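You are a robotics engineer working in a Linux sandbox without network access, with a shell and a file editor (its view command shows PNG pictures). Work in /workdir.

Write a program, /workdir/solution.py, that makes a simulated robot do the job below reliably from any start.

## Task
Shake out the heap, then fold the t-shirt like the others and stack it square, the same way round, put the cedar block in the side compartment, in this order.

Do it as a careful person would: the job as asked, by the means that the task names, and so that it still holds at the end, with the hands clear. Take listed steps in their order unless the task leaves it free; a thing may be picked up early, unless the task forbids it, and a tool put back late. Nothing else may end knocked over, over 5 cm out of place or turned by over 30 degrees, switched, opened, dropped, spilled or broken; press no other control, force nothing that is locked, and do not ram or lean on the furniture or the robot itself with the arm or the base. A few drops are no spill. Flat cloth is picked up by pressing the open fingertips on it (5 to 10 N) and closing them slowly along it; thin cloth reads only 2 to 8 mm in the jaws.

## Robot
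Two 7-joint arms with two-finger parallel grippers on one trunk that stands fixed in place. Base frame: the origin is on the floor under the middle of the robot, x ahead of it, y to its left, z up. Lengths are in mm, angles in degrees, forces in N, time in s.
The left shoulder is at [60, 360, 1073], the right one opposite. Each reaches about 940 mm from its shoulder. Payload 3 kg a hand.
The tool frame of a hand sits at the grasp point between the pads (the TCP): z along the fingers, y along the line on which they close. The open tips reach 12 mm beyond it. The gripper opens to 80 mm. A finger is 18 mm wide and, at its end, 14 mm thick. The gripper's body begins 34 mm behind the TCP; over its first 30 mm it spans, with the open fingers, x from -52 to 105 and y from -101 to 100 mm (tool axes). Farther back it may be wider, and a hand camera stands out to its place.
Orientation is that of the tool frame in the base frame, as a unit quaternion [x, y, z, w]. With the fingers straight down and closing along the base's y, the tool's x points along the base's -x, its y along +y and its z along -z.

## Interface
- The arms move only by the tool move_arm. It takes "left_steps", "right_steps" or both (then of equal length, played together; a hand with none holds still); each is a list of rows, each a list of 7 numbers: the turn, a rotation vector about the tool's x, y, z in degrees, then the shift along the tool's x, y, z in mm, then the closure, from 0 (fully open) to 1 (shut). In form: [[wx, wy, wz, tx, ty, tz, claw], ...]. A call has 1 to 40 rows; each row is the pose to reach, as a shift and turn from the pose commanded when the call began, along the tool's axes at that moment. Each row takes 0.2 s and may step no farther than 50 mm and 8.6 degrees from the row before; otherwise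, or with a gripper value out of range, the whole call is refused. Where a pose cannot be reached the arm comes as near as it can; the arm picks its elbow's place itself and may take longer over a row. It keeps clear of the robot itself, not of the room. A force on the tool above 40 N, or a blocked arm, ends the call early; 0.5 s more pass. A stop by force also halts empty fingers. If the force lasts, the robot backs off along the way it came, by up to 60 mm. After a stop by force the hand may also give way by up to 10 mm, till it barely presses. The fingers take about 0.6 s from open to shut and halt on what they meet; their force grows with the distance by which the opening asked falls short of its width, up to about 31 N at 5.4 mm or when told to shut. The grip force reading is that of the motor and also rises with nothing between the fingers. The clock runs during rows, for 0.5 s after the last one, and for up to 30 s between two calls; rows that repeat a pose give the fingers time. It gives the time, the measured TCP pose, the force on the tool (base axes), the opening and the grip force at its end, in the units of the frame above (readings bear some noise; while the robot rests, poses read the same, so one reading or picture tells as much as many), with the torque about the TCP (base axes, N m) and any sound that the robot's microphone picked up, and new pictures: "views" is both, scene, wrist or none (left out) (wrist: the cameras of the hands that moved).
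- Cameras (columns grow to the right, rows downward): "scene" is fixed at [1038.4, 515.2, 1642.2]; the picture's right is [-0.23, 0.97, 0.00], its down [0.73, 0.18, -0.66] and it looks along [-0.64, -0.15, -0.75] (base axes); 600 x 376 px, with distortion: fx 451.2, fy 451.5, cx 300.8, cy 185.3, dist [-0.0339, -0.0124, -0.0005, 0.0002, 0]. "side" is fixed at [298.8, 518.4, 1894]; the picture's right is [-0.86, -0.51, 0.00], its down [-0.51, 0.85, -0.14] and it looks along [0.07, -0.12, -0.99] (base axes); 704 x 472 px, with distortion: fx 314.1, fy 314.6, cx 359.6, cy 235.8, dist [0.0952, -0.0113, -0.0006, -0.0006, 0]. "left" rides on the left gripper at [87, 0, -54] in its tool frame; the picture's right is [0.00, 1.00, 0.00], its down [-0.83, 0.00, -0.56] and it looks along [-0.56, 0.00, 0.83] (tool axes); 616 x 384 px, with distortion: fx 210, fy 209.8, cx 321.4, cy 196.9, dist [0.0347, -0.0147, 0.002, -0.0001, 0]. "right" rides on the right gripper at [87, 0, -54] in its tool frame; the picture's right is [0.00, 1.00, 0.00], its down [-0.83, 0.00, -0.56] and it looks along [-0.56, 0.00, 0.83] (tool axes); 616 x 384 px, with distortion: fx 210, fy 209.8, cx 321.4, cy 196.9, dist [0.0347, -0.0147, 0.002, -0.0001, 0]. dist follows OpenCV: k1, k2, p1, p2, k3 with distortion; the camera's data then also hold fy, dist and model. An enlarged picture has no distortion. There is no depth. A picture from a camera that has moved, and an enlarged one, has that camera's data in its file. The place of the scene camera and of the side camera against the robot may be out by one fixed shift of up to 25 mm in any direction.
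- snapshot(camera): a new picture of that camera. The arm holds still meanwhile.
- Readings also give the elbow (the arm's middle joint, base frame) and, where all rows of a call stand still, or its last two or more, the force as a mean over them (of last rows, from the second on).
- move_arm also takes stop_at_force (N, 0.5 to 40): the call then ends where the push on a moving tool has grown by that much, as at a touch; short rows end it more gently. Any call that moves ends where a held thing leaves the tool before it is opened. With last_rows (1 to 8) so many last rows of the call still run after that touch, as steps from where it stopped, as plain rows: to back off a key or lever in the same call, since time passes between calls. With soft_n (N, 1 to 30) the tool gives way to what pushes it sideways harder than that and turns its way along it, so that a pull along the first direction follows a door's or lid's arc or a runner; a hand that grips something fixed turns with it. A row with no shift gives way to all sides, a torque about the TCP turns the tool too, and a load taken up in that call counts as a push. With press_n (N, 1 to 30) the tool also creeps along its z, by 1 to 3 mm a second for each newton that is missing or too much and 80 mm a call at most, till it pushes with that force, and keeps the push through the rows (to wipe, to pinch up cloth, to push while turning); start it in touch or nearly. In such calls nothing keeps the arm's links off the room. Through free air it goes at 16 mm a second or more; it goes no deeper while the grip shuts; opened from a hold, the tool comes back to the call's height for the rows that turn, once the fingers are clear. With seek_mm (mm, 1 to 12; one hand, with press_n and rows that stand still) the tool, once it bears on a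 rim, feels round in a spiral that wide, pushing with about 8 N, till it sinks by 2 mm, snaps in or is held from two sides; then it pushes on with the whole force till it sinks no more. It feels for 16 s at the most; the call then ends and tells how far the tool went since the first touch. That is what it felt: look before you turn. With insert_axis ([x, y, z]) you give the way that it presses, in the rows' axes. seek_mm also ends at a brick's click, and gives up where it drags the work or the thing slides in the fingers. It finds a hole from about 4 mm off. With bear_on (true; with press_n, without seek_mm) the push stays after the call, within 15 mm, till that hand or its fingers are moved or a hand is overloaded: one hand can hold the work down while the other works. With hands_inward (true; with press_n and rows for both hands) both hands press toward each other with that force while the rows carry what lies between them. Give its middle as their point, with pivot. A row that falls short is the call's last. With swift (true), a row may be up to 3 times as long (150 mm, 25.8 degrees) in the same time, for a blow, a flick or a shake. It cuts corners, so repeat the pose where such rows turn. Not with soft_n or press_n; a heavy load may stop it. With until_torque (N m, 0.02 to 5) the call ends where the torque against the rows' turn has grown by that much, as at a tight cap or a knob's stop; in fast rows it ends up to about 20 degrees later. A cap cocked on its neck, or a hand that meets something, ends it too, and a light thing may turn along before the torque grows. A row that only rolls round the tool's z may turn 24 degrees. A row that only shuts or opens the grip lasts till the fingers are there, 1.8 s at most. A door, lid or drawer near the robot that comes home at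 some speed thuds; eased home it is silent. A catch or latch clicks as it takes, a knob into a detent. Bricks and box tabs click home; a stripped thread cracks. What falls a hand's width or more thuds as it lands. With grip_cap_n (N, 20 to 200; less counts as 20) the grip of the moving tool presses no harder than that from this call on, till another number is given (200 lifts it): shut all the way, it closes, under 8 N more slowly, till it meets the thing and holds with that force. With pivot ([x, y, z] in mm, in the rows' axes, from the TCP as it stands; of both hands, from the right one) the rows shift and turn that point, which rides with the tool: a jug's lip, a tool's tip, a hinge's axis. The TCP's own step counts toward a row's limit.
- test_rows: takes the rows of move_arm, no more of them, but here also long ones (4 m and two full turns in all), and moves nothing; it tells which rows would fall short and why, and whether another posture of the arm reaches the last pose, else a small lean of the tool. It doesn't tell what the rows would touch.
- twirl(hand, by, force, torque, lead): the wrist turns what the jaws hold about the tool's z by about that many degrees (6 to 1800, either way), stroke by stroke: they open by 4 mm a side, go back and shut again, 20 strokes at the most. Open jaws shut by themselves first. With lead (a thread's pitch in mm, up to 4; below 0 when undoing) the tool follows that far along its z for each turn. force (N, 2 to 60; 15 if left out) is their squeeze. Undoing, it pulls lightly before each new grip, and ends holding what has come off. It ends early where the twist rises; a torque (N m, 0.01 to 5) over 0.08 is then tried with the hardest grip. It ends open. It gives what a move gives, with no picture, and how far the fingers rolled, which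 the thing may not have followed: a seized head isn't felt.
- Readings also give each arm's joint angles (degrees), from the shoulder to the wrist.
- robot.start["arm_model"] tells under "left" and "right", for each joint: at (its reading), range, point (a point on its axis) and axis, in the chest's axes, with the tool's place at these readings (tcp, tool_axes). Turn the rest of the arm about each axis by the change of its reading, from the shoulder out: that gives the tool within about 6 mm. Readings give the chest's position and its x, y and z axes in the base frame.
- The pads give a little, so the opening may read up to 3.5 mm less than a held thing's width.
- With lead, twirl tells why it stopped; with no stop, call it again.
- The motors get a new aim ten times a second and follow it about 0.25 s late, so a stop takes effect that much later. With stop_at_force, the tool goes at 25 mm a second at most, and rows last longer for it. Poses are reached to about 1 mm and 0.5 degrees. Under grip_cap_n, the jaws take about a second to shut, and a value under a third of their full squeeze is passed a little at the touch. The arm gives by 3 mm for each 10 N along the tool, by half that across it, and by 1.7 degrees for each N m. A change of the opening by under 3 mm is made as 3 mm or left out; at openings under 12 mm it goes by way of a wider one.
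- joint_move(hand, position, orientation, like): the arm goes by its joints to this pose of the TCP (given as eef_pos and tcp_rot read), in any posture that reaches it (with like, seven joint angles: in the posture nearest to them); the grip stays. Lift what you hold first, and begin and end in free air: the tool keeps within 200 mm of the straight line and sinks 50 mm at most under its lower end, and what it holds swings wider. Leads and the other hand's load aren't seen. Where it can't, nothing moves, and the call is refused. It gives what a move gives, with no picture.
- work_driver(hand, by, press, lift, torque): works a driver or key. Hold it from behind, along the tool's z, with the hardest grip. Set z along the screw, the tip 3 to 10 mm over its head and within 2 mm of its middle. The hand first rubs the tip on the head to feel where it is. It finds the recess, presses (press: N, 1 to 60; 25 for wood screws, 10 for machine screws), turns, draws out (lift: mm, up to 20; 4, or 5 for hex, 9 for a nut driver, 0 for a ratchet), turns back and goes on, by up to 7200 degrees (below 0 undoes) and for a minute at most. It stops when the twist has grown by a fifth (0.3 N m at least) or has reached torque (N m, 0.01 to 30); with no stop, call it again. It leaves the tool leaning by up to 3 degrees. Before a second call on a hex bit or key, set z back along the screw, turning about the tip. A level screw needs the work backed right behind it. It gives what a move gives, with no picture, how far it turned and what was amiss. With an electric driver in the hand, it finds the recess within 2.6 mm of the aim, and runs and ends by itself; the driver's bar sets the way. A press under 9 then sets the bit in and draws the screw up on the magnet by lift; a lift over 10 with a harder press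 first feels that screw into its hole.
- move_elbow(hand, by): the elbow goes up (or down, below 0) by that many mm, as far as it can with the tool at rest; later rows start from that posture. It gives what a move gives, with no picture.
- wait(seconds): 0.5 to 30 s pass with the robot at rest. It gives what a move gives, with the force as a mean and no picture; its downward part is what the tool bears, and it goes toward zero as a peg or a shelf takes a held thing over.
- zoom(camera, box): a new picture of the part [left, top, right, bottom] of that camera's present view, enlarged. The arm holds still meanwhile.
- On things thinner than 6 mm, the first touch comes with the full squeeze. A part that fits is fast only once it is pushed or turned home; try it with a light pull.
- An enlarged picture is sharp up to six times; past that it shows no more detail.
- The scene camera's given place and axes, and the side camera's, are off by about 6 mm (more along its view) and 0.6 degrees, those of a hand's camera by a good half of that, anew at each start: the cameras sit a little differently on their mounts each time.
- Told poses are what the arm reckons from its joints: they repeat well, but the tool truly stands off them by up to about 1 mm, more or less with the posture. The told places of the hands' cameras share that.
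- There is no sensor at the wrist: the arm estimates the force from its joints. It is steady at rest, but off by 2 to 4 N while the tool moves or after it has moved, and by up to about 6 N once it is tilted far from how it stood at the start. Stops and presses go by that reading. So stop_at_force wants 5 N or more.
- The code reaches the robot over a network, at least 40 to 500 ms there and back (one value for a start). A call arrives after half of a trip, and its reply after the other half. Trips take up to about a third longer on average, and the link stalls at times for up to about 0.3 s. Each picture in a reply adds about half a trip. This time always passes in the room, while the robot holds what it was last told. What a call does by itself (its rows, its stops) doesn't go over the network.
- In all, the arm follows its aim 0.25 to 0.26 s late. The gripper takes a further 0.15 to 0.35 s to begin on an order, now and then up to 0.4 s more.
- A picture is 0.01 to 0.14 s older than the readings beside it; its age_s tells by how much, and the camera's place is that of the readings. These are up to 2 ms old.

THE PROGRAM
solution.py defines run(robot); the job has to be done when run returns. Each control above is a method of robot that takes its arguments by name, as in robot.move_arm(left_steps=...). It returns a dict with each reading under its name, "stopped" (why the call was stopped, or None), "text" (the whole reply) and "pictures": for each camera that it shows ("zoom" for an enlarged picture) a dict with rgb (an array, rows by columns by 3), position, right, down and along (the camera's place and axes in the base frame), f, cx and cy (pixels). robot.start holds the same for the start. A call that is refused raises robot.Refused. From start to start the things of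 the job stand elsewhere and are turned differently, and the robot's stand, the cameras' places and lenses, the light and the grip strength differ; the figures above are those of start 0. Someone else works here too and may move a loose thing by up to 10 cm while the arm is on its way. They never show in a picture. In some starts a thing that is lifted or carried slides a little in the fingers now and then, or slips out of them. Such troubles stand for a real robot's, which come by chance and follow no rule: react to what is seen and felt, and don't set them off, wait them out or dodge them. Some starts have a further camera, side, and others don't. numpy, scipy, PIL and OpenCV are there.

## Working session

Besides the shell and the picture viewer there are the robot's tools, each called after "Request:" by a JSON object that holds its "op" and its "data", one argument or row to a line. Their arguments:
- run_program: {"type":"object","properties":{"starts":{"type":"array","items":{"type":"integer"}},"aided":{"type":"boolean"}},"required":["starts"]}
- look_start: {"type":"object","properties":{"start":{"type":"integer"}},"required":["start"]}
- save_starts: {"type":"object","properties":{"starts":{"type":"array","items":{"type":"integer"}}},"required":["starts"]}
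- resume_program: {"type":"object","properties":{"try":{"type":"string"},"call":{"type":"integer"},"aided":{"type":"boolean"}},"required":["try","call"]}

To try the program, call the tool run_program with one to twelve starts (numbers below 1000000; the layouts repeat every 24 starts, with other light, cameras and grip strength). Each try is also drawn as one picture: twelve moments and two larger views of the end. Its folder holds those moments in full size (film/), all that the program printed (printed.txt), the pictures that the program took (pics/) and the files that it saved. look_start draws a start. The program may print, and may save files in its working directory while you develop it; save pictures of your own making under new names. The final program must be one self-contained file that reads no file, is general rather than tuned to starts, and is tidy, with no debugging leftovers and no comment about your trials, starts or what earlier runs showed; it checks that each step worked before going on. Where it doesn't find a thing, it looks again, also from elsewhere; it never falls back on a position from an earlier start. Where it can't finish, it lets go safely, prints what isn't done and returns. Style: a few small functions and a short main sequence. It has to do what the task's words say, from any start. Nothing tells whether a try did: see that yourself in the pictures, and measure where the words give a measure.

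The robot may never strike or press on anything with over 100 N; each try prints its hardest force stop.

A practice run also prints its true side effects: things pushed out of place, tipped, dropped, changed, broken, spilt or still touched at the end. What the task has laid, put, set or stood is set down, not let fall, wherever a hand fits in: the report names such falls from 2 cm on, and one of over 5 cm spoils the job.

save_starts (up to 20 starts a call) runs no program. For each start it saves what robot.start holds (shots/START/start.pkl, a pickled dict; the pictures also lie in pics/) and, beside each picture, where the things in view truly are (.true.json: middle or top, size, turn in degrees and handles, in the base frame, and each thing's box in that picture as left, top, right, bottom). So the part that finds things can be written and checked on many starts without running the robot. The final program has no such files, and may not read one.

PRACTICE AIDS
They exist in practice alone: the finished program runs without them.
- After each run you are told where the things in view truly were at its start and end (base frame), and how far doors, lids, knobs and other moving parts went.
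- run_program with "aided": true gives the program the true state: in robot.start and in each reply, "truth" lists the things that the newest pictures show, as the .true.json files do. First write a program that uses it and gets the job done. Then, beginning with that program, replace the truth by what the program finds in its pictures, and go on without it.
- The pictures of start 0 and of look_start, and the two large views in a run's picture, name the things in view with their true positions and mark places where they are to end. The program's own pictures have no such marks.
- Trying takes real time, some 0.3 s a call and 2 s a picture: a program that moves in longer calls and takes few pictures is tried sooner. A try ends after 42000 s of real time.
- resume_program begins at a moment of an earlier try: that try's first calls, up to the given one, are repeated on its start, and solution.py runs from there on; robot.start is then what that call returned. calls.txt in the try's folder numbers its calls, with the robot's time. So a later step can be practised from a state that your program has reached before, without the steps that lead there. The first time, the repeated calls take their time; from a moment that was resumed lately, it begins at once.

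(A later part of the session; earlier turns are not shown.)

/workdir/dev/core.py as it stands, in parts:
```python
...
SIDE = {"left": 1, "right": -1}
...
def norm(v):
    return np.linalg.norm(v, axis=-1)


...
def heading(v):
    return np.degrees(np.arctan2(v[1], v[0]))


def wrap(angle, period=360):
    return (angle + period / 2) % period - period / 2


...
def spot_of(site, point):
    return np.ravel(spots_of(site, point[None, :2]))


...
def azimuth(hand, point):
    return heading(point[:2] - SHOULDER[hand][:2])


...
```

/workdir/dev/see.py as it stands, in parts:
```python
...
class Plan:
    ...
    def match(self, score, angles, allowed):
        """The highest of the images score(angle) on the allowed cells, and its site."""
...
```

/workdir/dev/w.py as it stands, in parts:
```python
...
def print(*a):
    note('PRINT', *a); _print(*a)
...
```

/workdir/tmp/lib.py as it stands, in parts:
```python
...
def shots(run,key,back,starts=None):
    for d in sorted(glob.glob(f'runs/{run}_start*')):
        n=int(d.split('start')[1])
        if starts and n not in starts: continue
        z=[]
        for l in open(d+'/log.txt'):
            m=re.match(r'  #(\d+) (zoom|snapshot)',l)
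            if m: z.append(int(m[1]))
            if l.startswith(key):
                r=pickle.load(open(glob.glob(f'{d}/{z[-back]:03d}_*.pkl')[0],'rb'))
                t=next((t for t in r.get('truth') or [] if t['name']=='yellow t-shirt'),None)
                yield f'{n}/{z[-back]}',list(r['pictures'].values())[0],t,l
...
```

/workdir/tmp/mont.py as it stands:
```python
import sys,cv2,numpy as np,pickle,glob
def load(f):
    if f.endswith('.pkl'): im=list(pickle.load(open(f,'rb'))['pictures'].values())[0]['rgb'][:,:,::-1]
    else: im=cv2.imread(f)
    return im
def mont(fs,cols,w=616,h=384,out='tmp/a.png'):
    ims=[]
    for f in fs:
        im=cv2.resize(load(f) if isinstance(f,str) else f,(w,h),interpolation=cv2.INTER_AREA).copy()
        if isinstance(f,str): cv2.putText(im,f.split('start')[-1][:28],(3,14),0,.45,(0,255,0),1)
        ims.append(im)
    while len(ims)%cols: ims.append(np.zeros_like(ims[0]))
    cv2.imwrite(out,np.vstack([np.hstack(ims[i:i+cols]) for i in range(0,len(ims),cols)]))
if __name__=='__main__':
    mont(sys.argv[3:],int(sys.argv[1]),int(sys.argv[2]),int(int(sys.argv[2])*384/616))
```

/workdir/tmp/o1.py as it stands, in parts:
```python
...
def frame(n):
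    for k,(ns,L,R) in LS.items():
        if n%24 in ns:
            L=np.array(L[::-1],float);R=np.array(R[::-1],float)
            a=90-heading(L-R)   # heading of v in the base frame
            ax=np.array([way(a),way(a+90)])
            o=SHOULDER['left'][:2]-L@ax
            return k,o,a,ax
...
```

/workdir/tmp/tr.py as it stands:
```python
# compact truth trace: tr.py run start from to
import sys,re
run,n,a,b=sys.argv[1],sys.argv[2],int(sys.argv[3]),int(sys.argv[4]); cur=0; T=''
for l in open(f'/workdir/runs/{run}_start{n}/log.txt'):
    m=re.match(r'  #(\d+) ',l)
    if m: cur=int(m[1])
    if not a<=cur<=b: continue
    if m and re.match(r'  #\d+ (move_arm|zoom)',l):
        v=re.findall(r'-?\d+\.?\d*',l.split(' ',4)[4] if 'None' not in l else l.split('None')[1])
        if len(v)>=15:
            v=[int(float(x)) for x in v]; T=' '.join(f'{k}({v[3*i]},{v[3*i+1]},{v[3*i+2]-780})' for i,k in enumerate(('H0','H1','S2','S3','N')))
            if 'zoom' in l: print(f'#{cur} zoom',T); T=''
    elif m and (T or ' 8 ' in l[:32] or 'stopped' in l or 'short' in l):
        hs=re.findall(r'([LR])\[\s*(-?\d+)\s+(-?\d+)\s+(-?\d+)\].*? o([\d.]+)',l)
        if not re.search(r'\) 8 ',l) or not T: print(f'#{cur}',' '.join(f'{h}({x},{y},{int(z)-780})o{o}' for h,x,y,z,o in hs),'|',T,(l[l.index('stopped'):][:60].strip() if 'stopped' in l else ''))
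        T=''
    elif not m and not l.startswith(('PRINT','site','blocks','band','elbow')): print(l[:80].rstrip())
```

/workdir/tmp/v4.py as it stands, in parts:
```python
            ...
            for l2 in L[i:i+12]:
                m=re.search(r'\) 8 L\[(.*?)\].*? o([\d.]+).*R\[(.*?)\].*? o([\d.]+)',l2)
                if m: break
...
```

```bash
cd /workdir && which gcc cc g++ clang tcc rustc go; python -c "import numba" ; python -c "import mujoco"; python -c "import torch"; pip list 2>/dev/null | head -30; ls runs | sed 's/_start.*//' | uniq -c | tr '\n' ' '; sed -n 20,34p runs/016_start124/log.txt | cut -c1-220
```

```text
      1 004       1 005       4 006      12 007       1 008       1 009       1 010       1 011      12 012       1 013      12 014       1 015      12 016       1 017      12 018   #16 t=29.1 (163) 2 R[ 654 -480  863] F[-2  1  1] o79.9 j[ -9  27  -3 115   3  38  -2] 
  #17 t=31.4 (298) 1 R[ 656 -481  822] F[-1  2  1] o79.9 j[ -9  32  -3 114   2  35  -2] 
  #18 t=34.7 (499) 1 R[ 655 -481  822] F[0 1 1] o11.1 j[ -9  32  -3 114   3  34  -2] 
site [ 684.7 -381.8  -95.8] [245 178 180  65  74  76 718]
  #19 move_arm None [[644, -428, 1107], [683, -473, 1209], [719, -504, 1265], [594, -443, 1234]] [ 680 -540 1239] 0.14 1371.0
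  #19 t=38.0 (711) 12 R[ 657 -478 1350] F[-1  1 -2] o11.1 j[ -8  18  -4  53   1 106   0] 
  #20 move_arm None [[641, -430, 1106], [682, -472, 1209], [719, -505, 1266], [593, -444, 1234]] [ 681 -542 1240] 0.14 1372.0
  #20 t=41.2 (943) 8 R[ 658 -479 1350] F[-1  0 -1] o11.1 j[ -8  18  -4  53   1 106   0] 
  #21 move_arm None [[661, -337, 839], [708, -370, 943], [751, -395, 999], [619, -360, 966]] [ 720 -437  972] 0.13 1105.0
  #21 t=43.9 (1200) 10 R[ 685 -381 1084] F[ 0  1 -1] o10.9 j[ -2  11   0 103   0  63   0] 
  #22 move_arm None [[646, -446, 788], [688, -575, 787], [717, -627, 782], [569, -593, 781]] [ 686 -644  786] 0.28 842.0
  #22 t=47.0 (1386) 12 R[ 654 -686  814] F[0 2 7] o11.1 j[-24  41  -5  99   7  37 -31] 
  #23 t=49.3 (1542) 1 R[ 654 -687  815] F[1 0 3] o23.9 j[-24  41  -5  99   7  37 -32] 
  #24 t=51.3 (1620) 4 R[ 652 -684  940] F[0 1 1] o79.9 j[-22  28  -7 100   4  49 -29] 
  #25 t=52.8 (1628) 3 R[ 723 -502 1049] F[0 2 0] o79.9 j[-9 40 -5 60  3 98 -1] which: no gcc in (/usr/local/sbin:/usr/local/bin:/usr/sbin:/usr/bin:/sbin:/bin)
which: no cc in (/usr/local/sbin:/usr/local/bin:/usr/sbin:/usr/bin:/sbin:/bin)
which: no g++ in (/usr/local/sbin:/usr/local/bin:/usr/sbin:/usr/bin:/sbin:/bin)
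which: no clang in (/usr/local/sbin:/usr/local/bin:/usr/sbin:/usr/bin:/sbin:/bin)
which: no tcc in (/usr/local/sbin:/usr/local/bin:/usr/sbin:/usr/bin:/sbin:/bin)
which: no rustc in (/usr/local/sbin:/usr/local/bin:/usr/sbin:/usr/bin:/sbin:/bin)
which: no go in (/usr/local/sbin:/usr/local/bin:/usr/sbin:/usr/bin:/sbin:/bin)
Traceback (most recent call last):
  File "<string>", line 1, in <module>
    import numba
ModuleNotFoundError: No module named 'numba'
Traceback (most recent call last):
  File "<string>", line 1, in <module>
    import torch
ModuleNotFoundError: No module named 'torch'
```

```bash
cd /workdir && cat > tmp/hg.py <<'EOF'
from lib import *
from o1 import frame
def T(l):
    v=[float(x) for x in re.findall(r'-?\d+\.?\d*',l.split('None' if 'None' in l else ('right' if 'right' in l else 'left'))[1])]
    return np.array(v[:15]).reshape(5,3) if len(v)>=15 else None
for run in sys.argv[1:]:
  for d in sorted(glob.glob(f'runs/{run}_start*')):
    n=int(d.split('start')[1]); L=open(d+'/log.txt').read().split('\n')
    try:
        i0=next(i for i,l in enumerate(L) if l.startswith('site')) 
        t0=next(T(l) for l in L if re.match(r'  #\d+ zoom',l) and T(l) is not None)
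        g=next(i for i,l in enumerate(L) if re.search(r' o(\d|1\d)\.\d ',l))
        m=re.search(r'([LR])\[(.*?)\].* o([\d.]+) j\[(.*?)\]',L[g]); p=np.array(m[2].split(),float); h={'L':'left','R':'right'}[m[1]]
        yaw=azimuth(h,p)+SIDE[h]*float(m[4].split()[6])
        fr=np.array([*t0[0,:2],heading(t0[4]-t0[3])]); 
        ts=[(i,T(l)) for i,l in enumerate(L) if i>g and 'move_arm None' in l and T(l) is not None]
        hang=ts[1][1][:,2]; tip=next(i for i,l in enumerate(L) if l.startswith('tip'))
        lay=next(T(l) for l in L[tip::-1] if 'zoom' in l)
        nx=[t for i,t in ts if i>tip][0]
        site=[l for l in L[:tip] if l.startswith('site')][-1]; hd=float(re.search(r'\[(.*?)\]',site)[1].split()[2])
        print(run,n,frame(n)[0],m[1],'spot',np.int32(spot_of(fr,p)),'yaw',int(wrap(yaw-fr[2])),'o',m[3],'hang',np.int32(1350-hang),'trail',int(wrap(hd-azimuth(h,np.array(re.search(r'\[(.*?)\]',site)[1].split(),float))+yaw-fr[2])),'H0H1',int(norm(lay[0]-lay[1])),'| 2nd',np.int32(1346-nx[:,2]),'|',[l.split()[2] for l in L if l.startswith('taut')][:2],next((l[:9] for l in L if l.startswith('flat')),''))
    except Exception as e: print(run,n,'--',repr(e)[:50])
EOF
python tmp/hg.py 012 014 016 018 | sed 's/  */ /g'
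```

```text
012 101 -- StopIteration()
012 102 -- StopIteration()
012 104 -- StopIteration()
012 107 -- StopIteration()
012 110 -- StopIteration()
012 111 -- StopIteration()
012 112 -- StopIteration()
012 118 -- StopIteration()
012 96 -- StopIteration()
012 97 -- StopIteration()
012 98 -- StopIteration()
012 99 -- StopIteration()
014 101 C R spot [11 20] yaw 76 o 10.5 hang [239 138 93 121 116] trail -28 H0H1 142 | 2nd [ 12 269 495 354 440] | ['519', '412'] flat 0.88
014 102 A R spot [14 16] yaw 65 o 10.6 hang [242 143 86 120 112] trail -40 H0H1 139 | 2nd [ 13 270 507 355 446] | ['519', '415'] flat 0.88
014 104 B R spot [12 13] yaw 98 o 9.1 hang [233 125 111 130 115] trail -32 H0H1 164 | 2nd [ 18 287 488 311 409] | ['500', '407'] flat 0.87
014 107 -- StopIteration()
014 110 D R spot [16 15] yaw 67 o 9.8 hang [251 243 98 127 111] trail -30 H0H1 35 | 2nd [ 14 263 482 341 424] | ['519', '407'] flat 0.84
014 111 H R spot [21 11] yaw 49 o 12.0 hang [249 108 64 118 95] trail -39 H0H1 137 | 2nd [ 11 221 456 323 408] | ['486', '382'] flat 0.65
014 112 E R spot [10 19] yaw 60 o 9.4 hang [232 150 94 114 113] trail -35 H0H1 112 | 2nd [ 19 278 505 338 437] | ['518', '399'] flat 0.86
014 118 E R spot [13 15] yaw 63 o 10.7 hang [251 244 72 131 109] trail -22 H0H1 27 | 2nd [ 13 273 490 342 429] | ['518', '420'] flat 0.79
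014 96 I L spot [ 5 15] yaw 0 o 11.1 hang [233 116 65 128 57] trail -31 H0H1 166 | 2nd [ 15 260 483 330 412] | ['518', '429'] flat 0.62
014 97 A R spot [14 15] yaw 72 o 10.2 hang [249 241 105 126 113] trail -29 H0H1 48 | 2nd [ 14 271 495 344 435] | ['514', '415'] flat 0.89
014 98 F R spot [18 7] yaw 68 o 12.2 hang [250 128 65 128 99] trail -29 H0H1 131 | 2nd [ 17 252 475 320 411] | ['514'] 
014 99 I L spot [ 8 18] yaw 7 o 10.1 hang [246 242 57 136 60] trail -24 H0H1 33 | 2nd [ 12 263 471 336 414] | ['519', '407'] flat 0.41
016 120 I L spot [11 19] yaw 0 o 8.6 hang [247 242 67 151 68] trail 149 H0H1 47 | 2nd [268 8 338 494 434] | ['492', '384'] flat 0.87
016 121 A R spot [12 17] yaw 72 o 10.4 hang [243 148 99 124 115] trail 157 H0H1 69 | 2nd [ 17 257 486 297 451] | [] 
016 122 F R spot [15 14] yaw 68 o 9.8 hang [247 155 81 135 107] trail -31 H0H1 113 | 2nd [ -4 278 494 335 438] | ['507', '378'] flat 0.88
016 124 E R spot [13 10] yaw 58 o 11.1 hang [244 141 84 116 110] trail -35 H0H1 135 | 2nd [ 12 283 502 341 435] | ['509', '381'] flat 0.86
016 125 C R spot [17 13] yaw 76 o 10.4 hang [255 246 85 136 109] trail -26 H0H1 46 | 2nd [ 15 269 473 331 417] | ['507'] 
016 126 A R spot [15 17] yaw 64 o 10.5 hang [245 152 93 122 117] trail -40 H0H1 127 | 2nd [ 13 266 504 333 433] | ['496', '359'] flat 0.87
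016 128 B R spot [15 17] yaw 96 o 10.1 hang [247 118 87 136 97] trail -34 H0H1 179 | 2nd [ 7 265 489 331 424] | ['508', '396'] flat 0.88
016 130 E R spot [11 24] yaw 64 o 9.6 hang [233 157 105 113 125] trail -29 H0H1 101 | 2nd [ 6 276 496 346 437] | ['509', '384'] flat 0.92
016 131 G R spot [ 7 11] yaw 43 o 10.4 hang [238 238 57 120 101] trail -54 H0H1 30 | 2nd [ 11 270 486 348 437] | ['509', '399'] flat 0.88
016 134 D R spot [12 10] yaw 68 o 10.9 hang [238 141 86 119 109] trail -31 H0H1 131 | 2nd [ 23 286 502 348 440] | ['508', '383'] flat 0.84
016 135 H R spot [14 17] yaw 51 o 10.5 hang [239 234 82 114 114] trail 141 H0H1 29 | 2nd [ 28 18 333 353 410] | ['431', '343'] flat 0.69
016 139 A R spot [14 14] yaw 64 o 11.1 hang [250 242 79 126 111] trail -34 H0H1 30 | 2nd [ 14 269 498 337 433] | ['495', '363'] flat 0.89
018 144 I L spot [ 9 19] yaw 0 o 8.4 hang [245 240 64 148 64] trail -34 H0H1 17 | 2nd [ 36 83 384 377 383] | ['400', '467'] flat 0.72
018 145 A R spot [17 19] yaw 72 o 10.3 hang [252 245 95 129 108] trail -29 H0H1 33 | 2nd [ 24 255 477 345 423] | ['510', '362'] flat 0.89
018 146 F R spot [12 14] yaw 68 o 11.0 hang [235 134 82 124 105] trail -29 H0H1 139 | 2nd [ 15 293 493 342 439] | ['510', '388'] flat 0.89
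018 147 I L spot [12 10] yaw 7 o 11.8 hang [246 245 34 122 48] trail -25 H0H1 31 | 2nd [ 17 258 486 342 422] | ['494', '360'] flat 0.9 
018 148 E R spot [22 14] yaw 59 o 12.8 hang [249 113 69 113 104] trail -34 H0H1 171 | 2nd [ 18 228 470 326 412] | ['498', '401'] flat 0.83
018 149 -- StopIteration()
018 152 B R spot [14 19] yaw 95 o 9.4 hang [255 244 99 164 98] trail -34 H0H1 30 | 2nd [119 171 415 385 404] | ['438', '488'] flat 0.53
018 153 C R spot [17 15] yaw 81 o 10.6 hang [248 139 99 127 108] trail -22 H0H1 143 | 2nd [ 14 279 495 328 425] | ['508', '376'] flat 0.86
018 155 G R spot [17 13] yaw 46 o 11.5 hang [255 248 54 132 94] trail -78 H0H1 49 | 2nd [ 25 269 494 339 432] | ['496', '383'] flat 0.86
018 157 B R spot [16 12] yaw 99 o 10.5 hang [230 141 92 135 103] trail -33 H0H1 132 | 2nd [ 12 235 475 312 405] | ['500', '411'] flat 0.78
018 159 H R spot [14 14] yaw 50 o 10.8 hang [242 235 75 112 112] trail -39 H0H1 43 | 2nd [ 6 262 485 346 434] | ['504', '373'] flat 0.89
018 167 F R spot [12 18] yaw 63 o 9.9 hang [241 148 90 127 109] trail -35 H0H1 116 | 2nd [ 19 266 488 345 431] | ['510', '389'] flat 0.88
```

```bash
cd /workdir && cat > tmp/hs.py <<'EOF'
from lib import *
def T(l):
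    v=[float(x) for x in re.findall(r'-?\d+\.?\d*',l.split('None' if 'None' in l else ('right' if 'right' in l else 'left'))[1])]
    return np.array(v[:15]).reshape(5,3) if len(v)>=15 else None
def hands(l): return [np.array(x.split(),float) for x in re.findall(r'[LR]\[(.*?)\]',l)]
for run in sys.argv[1:]:
  for d in sorted(glob.glob(f'runs/{run}_start*')):
    n=int(d.split('start')[1]); L=open(d+'/log.txt').read().split('\n')
    for i,l in enumerate(L):
      if l.startswith('stack'):
        s=max(j for j in range(i) if L[j].startswith('strip'))
        mv=[j for j in range(s,i) if 'move_arm None' in L[j] and len(hands(L[j+1]))==2][-4:]
        pin=max(j for j in range(s,mv[0]) if len(hands(L[j]))==2)
        print(run,n,re.findall(r' o([\d.]+)',L[pin]),l[6:75])
        a,b=hands(L[pin]); fr=np.array([*(a+b)[:2]/2,heading(a-b)-90]); t=T(L[s-1])
        f=lambda fr,t:' '.join(k+str(np.int32([*spot_of(fr,p),p[2]-780])) for k,p in zip(('H0','H1','S2','S3','N'),t))
        print('   strip',f(fr,t))
        for j in mv[2:]:
            a,b=hands(L[j+1]); fr=np.array([*(a+b)[:2]/2,heading(a-b)-90]); print('   ',int(a[2]-780),int(b[2]-780),int(norm(a-b)),f(fr,T(L[j])))
EOF
python tmp/hs.py 016 018 | sed 's/  */ /g; s/\[ /[/g'
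```

```text
016 124 ['5.9', '11.6'] [-114. 115. -95. 108.] 229 204 -1 fill 0.91 [[-89, -92, -89, -93, 
 strip H0[-98 53 -98] H1[-134 -38 -55] S2[118 35 9] S3[127 -29 11] N[212 -1 2]
 290 291 102 H0[-6 74 91] H1[-24 -10 117] S2[-30 6 144] S3[14 -6 128] N[60 -14 93]
 78 77 106 H0[165 86 52] H1[123 -7 65] S2[107 18 60] S3[153 7 55] N[196 -12 48]
016 126 ['7.6', '7.6'] [-111. 118. -103. 111.] 228 214 1 fill 0.89 [[-93, -96, -97, -98, -
 strip H0[-185 33 1] H1[-189 -45 2] S2[130 44 1] S3[143 -31 5] N[216 -2 2]
 292 292 113 H0[-7 64 103] H1[-7 -19 103] S2[-2 11 123] S3[24 6 124] N[46 -4 83]
 76 78 115 H0[154 69 57] H1[154 -32 58] S2[141 3 52] S3[154 8 69] N[198 -1 48]
016 130 ['6.4', '12.2'] [-115. 114. -104. 109.] 220 215 -5 fill 0.85 [[-89, -84, -93, -102,
 strip H0[-124 26 -74] H1[-194 -78 -19] S2[106 36 1] S3[137 -41 16] N[197 4 2]
 293 292 110 H0[4 64 99] H1[-27 -50 103] S2[-7 -1 150] S3[0 -2 124] N[8 -5 105]
 76 76 111 H0[165 67 56] H1[126 -51 50] S2[118 -5 61] S3[146 -1 52] N[173 -6 50]
016 131 ['7.6', '8.6'] [-111. 128. -100. 104.] 238 203 2 fill 0.86 [[-97, -95, -97, -96, -
 strip H0[-168 110 7] H1[-196 -50 2] S2[123 33 1] S3[128 -43 6] N[207 4 2]
 292 289 107 H0[8 95 108] H1[-2 -10 101] S2[-1 14 121] S3[23 -14 153] N[26 27 90]
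 78 77 108 H0[154 72 53] H1[153 -22 57] S2[142 11 61] S3[125 -24 72] N[179 13 48]
016 139 ['5.8', '3.8'] [-106. 126. -121. 115.] 227 237 5 fill 0.81 [[-73, -91, -105, -114,
 strip H0[-194 39 2] H1[-196 -42 2] S2[126 18 1] S3[138 -48 5] N[219 5 2]
 290 292 91 H0[-3 53 102] H1[-42 -9 102] S2[-20 -61 97] S3[18 -19 128] N[31 0 79]
 77 77 92 H0[149 59 57] H1[130 -21 48] S2[144 -72 48] S3[154 -20 56] N[202 11 46]
018 145 ['8.7', '2.3'] [-112. -95.3] [120.7 101.3] [232.8 196.6] misfit 8 bulge 5 [[-91, -
 strip H0[-167 41 1] H1[-183 -39 1] S2[131 40 1] S3[162 -37 15] N[222 8 2]
 296 297 97 H0[0 44 127] H1[-15 -14 123] S2[-28 20 133] S3[0 -17 126] N[8 -3 85]
 76 76 101 H0[130 52 65] H1[136 -29 57] S2[129 18 47] S3[158 -16 57] N[198 -4 47]
018 146 ['6.4', '8.6'] [-104. -102.2] [120.7 94.9] [224.7 197.1] misfit 10 bulge 12 [[-82,
 strip H0[-67 7 -112] H1[-79 -48 -110] S2[113 38 1] S3[145 -57 7] N[209 -3 4]
 298 297 101 H0[-12 40 97] H1[6 -26 101] S2[-17 15 124] S3[27 -15 121] N[34 2 87]
 75 96 106 H0[161 48 51] H1[157 -33 60] S2[135 18 50] S3[169 -11 65] N[195 3 50]
018 148 ['6.4', '6.4'] [-116.6 -111.7] [103.3 124.2] [220. 235.9] misfit 47 bulge 14 [[-85,
 strip H0[-83 65 -81] H1[-138 -34 -55] S2[108 6 1] S3[142 -18 13] N[203 6 4]
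 296 297 104 H0[-1 86 98] H1[-7 -19 108] S2[-12 -26 137] S3[2 1 148] N[14 7 102]
 76 76 104 H0[162 97 42] H1[144 -37 48] S2[130 -51 54] S3[135 13 60] N[176 3 49]
018 153 ['4.0', '8.6'] [-126.1 -112.9] [134.8 92.5] [260.9 205.4] misfit 32 bulge 11 [[-95,
 strip H0[-166 5 -23] H1[-161 0 -18] S2[94 20 1] S3[138 -26 24] N[219 0 2]
 296 296 100 H0[-53 -18 142] H1[-26 1 126] S2[-17 -7 151] S3[12 -20 143] N[45 -19 80]
 77 91 101 H0[85 -23 55] H1[119 -10 50] S2[110 0 55] S3[138 -20 61] N[208 -14 63]
018 155 ['8.1', '8.7'] [-122.5 -103.9] [121.4 98.9] [243.9 202.8] misfit 15 bulge 8 [[-91, 
 strip H0[-175 43 2] H1[-186 -59 2] S2[95 47 7] S3[153 -35 9] N[212 -2 2]
 298 299 98 H0[-8 32 126] H1[-9 -29 115] S2[-29 -2 156] S3[27 -20 128] N[34 -22 98]
 77 76 98 H0[127 38 56] H1[124 -40 50] S2[98 0 57] S3[152 -20 58] N[184 -12 48]
018 159 ['3.6', '6.3'] [-110.7 -94.9] [117.3 112.3] [228. 207.2] misfit 18 bulge 18 [[-75,
 strip H0[-186 31 -2] H1[-192 -51 1] S2[124 52 1] S3[137 -51 6] N[211 -4 2]
 296 298 97 H0[-1 67 117] H1[-26 -20 113] S2[1 28 140] S3[26 -30 152] N[34 2 99]
 76 76 97 H0[147 77 53] H1[121 -21 48] S2[138 29 60] S3[142 -31 69] N[186 -1 48]
018 167 ['5.3', '8.0'] [-128.8 -141. ] [113.4 98.3] [242.2 239.2] misfit 50 bulge 32 [[-87,
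 strip H0[-117 -20 -85] H1[-107 -70 -77] S2[100 -18 1] S3[131 -25 9] N[217 0 4]
 298 297 103 H0[-37 -2 131] H1[-2 -34 119] S2[19 -81 131] S3[6 3 148] N[58 -11 107]
 76 96 105 H0[106 0 58] H1[138 -59 52] S2[134 -98 45] S3[140 7 49] N[197 -3 48]
018 167 ['8.4', '8.0'] [-119.8 -103.2] [108.6 99. ] [228.4 202.2] misfit 13 bulge 10 [[-79,
 strip H0[-65 26 -148] H1[-62 -38 -120] S2[132 44 1] S3[134 -61 10] N[213 -3 2]
 295 296 99 H0[-10 45 97] H1[12 0 102] S2[27 1 132] S3[21 -27 149] N[65 -5 102]
 77 96 102 H0[153 45 51] H1[146 -5 66] S2[149 11 70] S3[140 -23 77] N[182 -3 54]
```

```bash
cd /workdir && awk '/#17[0-9] |#18[0-9] /' runs/018_start152/log.txt | grep -v 'move_arm None' | sed -E 's/\([0-9]+\) //; s/ +/ /g' | cut -c1-190 | head -34; grep '#56 t' runs/018_start152/log.txt | cut -c1-200; python tmp/tr.py 018 159 126 232 | cut -c1-150 | grep -v '^tip\|^tray' | head -60
```

```text
 #170 t=380.6 5 L[ 554 869 1167] F[0 0 1] o80.0 j[-37 31 -14 62 7 87 -3] 
 #171 t=382.1 1 L[ 555 870 1166] F[0 0 1] o80.0 j[-37 31 -14 61 7 87 -3] R[ 676 -399 1182] F[ 0 -1 -2] o80.0 j[ 10 27 -20 64 6 108 -8] 
 #172 snapshot left [[387, 474, 3], [459, 657, 32], [386, 887, 9], [348, 507, 1]] [415 721 2] 0.31 64.0
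 #173 snapshot right [[387, 474, 3], [459, 657, 32], [386, 887, 9], [348, 507, 1]] [415 721 2] 0.31 64.0
 #174 t=384.7 5 L[ 677 401 1181] F[-1 0 2] o80.0 j[ 0 10 -2 90 -5 80 84] R[ 654 -53 1192] F[-1 -2 -1] o80.0 j[29 27 -7 63 13 96 23] 
 #175 snapshot left [[387, 474, 3], [459, 657, 32], [386, 887, 9], [348, 507, 1]] [415 721 2] 0.31 64.0
 #176 snapshot right [[387, 474, 3], [459, 657, 32], [386, 887, 9], [348, 507, 1]] [415 721 2] 0.31 64.0
 #177 t=387.7 6 L[ 557 866 1169] F[-2 0 1] o80.0 j[-35 31 -16 62 8 87 -3] 
 #178 t=390.0 5 R[ 740 -415 1275] F[-1 -1 -3] o80.0 j[ 10 24 -22 60 9 90 -4] 
 #179 zoom right [[387, 474, 3], [459, 657, 32], [386, 887, 9], [348, 507, 1]] [415 721 2] 0.31 64.0
 #180 t=392.9 5 R[ 890 -451 921] F[ 0 0 -3] o80.0 j[ 2 59 -15 55 16 53 -6] 
 #181 t=393.9 2 R[ 893 -450 908] F[-4 -3 4] o79.6 j[ 1 60 -13 55 17 51 -8] stopped in row 2 (right hand): the force on the tool passed its limit at 84 N (the readings are from after the
 #182 t=396.2 5 R[ 722 -391 1270] F[-1 -2 -2] o80.0 j[ 11 18 -17 68 5 88 -2] 
 #183 zoom right [[387, 474, 3], [459, 657, 32], [386, 887, 9], [348, 507, 1]] [415 721 2] 0.31 64.0
 #184 t=398.0 5 R[ 894 -447 925] F[0 0 0] o80.0 j[ 2 60 -14 52 14 54 -5] 
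 #185 t=398.9 2 R[ 895 -447 909] F[-2 -2 -1] o79.6 j[ 1 61 -14 52 15 53 -6] stopped in row 2 (right hand): the force on the tool passed its limit at 98 N (the readings are from after the
 #186 t=400.9 joint_move R[ 725 -397 1272] F[-2 -1 -2] o80.0 j[ 8 19 -16 65 6 89 -3] 
 #187 zoom right [[387, 474, 3], [459, 657, 32], [386, 887, 9], [348, 507, 1]] [415 721 2] 0.31 64.0
 #188 t=402.6 5 R[ 892 -448 926] F[0 1 0] o80.0 j[-2 58 -9 54 9 53 -4] 
 #189 t=403.6 2 R[ 893 -449 909] F[-1 -1 0] o80.0 j[-1 60 -9 54 9 52 -3] stopped in row 2 (right hand): the force on the tool passed its limit at 92 N (the readings are from after the
  #56 t=123.2 (3435) 21 L[464 712 814] F[-2 -1  2] o6.5 j[-15  26 -24 130  25  25 -76] stopped in row 21 (left hand): the force on the tool passed its limit at 40 N (the readings are from after the
#127 zoom H0(771,578,52) H1(727,485,48) S2(755,532,60) S3(749,470,68) N(797,494,48)
#130 L(784,440,60)o3.5 |  
#131 L(786,442,563)o3.2 | H0(775,512,124) H1(703,380,173) S2(812,387,376) S3(822,468,263) N(817,454,521) 
#133 L(595,-119,479)o3.1 | H0(628,17,57) H1(516,-64,88) S2(568,-161,290) S3(649,-72,183) N(619,-134,431) 
#134 L(885,266,30)o3.1 | H0(611,17,2) H1(564,82,5) S2(842,110,1) S3(733,53,1) N(894,233,2) 
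#139 zoom H0(611,17,2) H1(564,82,5) S2(843,109,1) S3(733,53,1) N(893,233,2)
#142 R(615,20,16)o3.4 |  
#143 R(616,20,564)o3.4 | H0(617,20,549) H1(608,-7,417) S2(621,93,166) S3(624,17,237) N(667,72,171) 
#145 R(621,191,499)o3.4 | H0(625,195,485) H1(593,169,355) S2(644,248,105) S3(627,160,178) N(664,217,109) 
#146 R(799,-74,212)o3.4 | H0(798,-75,197) H1(810,-93,53) S2(709,155,1) S3(719,15,14) N(717,114,1) 
#148 zoom H0(798,-76,196) H1(815,-88,52) S2(709,155,1) S3(719,15,15) N(717,114,1)
#151 L(658,150,15)o4.8 |  
#152 L(644,173,426)o4.6 R(815,-97,429)o3.4 | H0(819,-97,415) H1(797,-70,268) S2(673,184,382) S3(767,-15,121) N(680,168,273) 
#153 L(724,182,430)o4.5 R(632,-126,429)o3.4 | H0(632,-126,414) H1(625,-86,265) S2(752,169,385) S3(662,-22,111) N(748,155,275) 
#154 L(740,236,431)o4.5 R(616,-178,429)o3.4 | H0(615,-178,415) H1(629,-63,293) S2(761,216,384) S3(680,-32,142) N(754,168,285) stopped in row 3 (left h
taut 330 433
AGAIN the hands hold the shirt by the wrong places ['    ~~~~~~~~^^^^^^^^^^^^^^^
#159 L(739,231,568)o4.3 | H0(745,149,100) H1(667,177,238) S2(777,225,537) S3(742,247,183) N(808,196,428) 
#161 L(599,-120,480)o4.3 | H0(629,-158,7) H1(556,-178,146) S2(631,-113,444) S3(605,-70,99) N(676,-130,341) 
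#162 L(884,266,30)o4.3 | H0(713,-172,7) H1(667,17,23) S2(909,241,1) S3(691,11,10) N(878,134,2) 
#167 zoom H0(713,-172,7) H1(667,17,21) S2(911,240,1) S3(691,11,10) N(878,134,2)
#170 R(724,-142,16)o6.7 |  
#171 R(724,-141,143)o0.0 | H0(719,-176,9) H1(666,16,18) S2(911,239,1) S3(691,9,9) N(878,133,1) stopped in row 4 (right hand): the held thing left the 
AGAIN stopped in row 4 (right hand): the held thing left the tool; the commanded
#176 zoom H0(719,-176,9) H1(666,16,18) S2(911,239,1) S3(691,9,9) N(878,133,1)
#185 L(777,61,21)o2.1 |  
#186 L(779,61,565)o2.1 | H0(783,-19,281) H1(757,25,454) S2(861,53,331) S3(806,13,174) N(834,41,255) 
#188 L(609,-101,405)o2.1 | H0(562,-162,109) H1(543,-115,307) S2(671,-126,159) S3(627,-124,3) N(641,-116,82) 
#189 L(850,226,31)o2.1 | H0(708,-26,54) H1(740,212,18) S2(814,50,8) S3(624,-69,11) N(716,-11,2) 
#194 zoom H0(707,-28,52) H1(737,209,12) S2(814,48,5) S3(624,-69,11) N(716,-11,2)
#197 R(621,-50,15)o3.8 |  
#198 R(623,-50,566)o3.6 | H0(698,-39,264) H1(621,19,101) S2(651,-82,117) S3(618,-54,560) N(713,-42,351) 
#201 R(798,-75,210)o3.6 | H0(769,63,3) H1(596,211,6) S2(691,160,1) S3(794,-80,205) N(803,3,4) 
#203 zoom H0(769,63,3) H1(596,211,6) S2(691,160,1) S3(794,-80,206) N(803,3,4)
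#206 L(603,192,15)o2.9 |  
#207 L(592,212,427)o2.9 R(811,-94,430)o3.6 | H0(737,97,191) H1(581,216,411) S2(668,137,85) S3(809,-98,423) N(814,-32,212) 
#208 L(731,207,431)o2.8 R(625,-149,430)o3.5 | H0(729,32,188) H1(728,220,415) S2(706,116,87) S3(618,-149,425) N(677,-108,204) 
taut 384 510
#212 L(846,237,126)o2.8 R(702,-237,124)o3.6 | H0(756,26,6) H1(843,248,109) S2(624,143,2) S3(695,-236,119) N(651,-116,2) 
#216 zoom H0(747,-9,8) H1(861,146,2) S2(643,127,2) S3(695,-237,119) N(623,-134,2)
#219 L(641,72,14)o8.3 |  
#220 L(642,77,473)o3.4 R(702,-240,477)o3.5 | H0(720,-226,174) H1(708,64,127) S2(623,99,426) S3(695,-240,472) N(638,-85,366) 
#221 L(735,242,476)o3.4 R(681,-78,476)o3.5 | H0(706,-73,171) H1(768,216,127) S2(727,271,430) S3(674,-75,471) N(677,93,366) 
#222 L(744,290,477)o3.5 R(671,-124,477)o3.6 |  stopped in row 2 (left hand): the force on the tool changed
taut 334 421
#225 L(569,312,22)o3.4 R(501,-89,22)o3.5 | H0(788,-104,10) H1(898,184,7) S2(587,347,1) S3(494,-86,16) N(525,127,2) 
#230 zoom H0(789,-103,10) H1(898,185,6) S2(589,348,2) S3(512,-105,11) N(516,143,2)
flat 0.81 [662.8  96.  162. ]
AGAIN the collar does not show ['                      ~~~~~~~~~~~~^^^^^^^', '
#232 zoom H0(789,-103,10) H1(898,185,6) S2(589,348,2) S3(512,-105,11) N(516,143,2)
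block 0.4 [ 588.5 -199.5  174. ]
```

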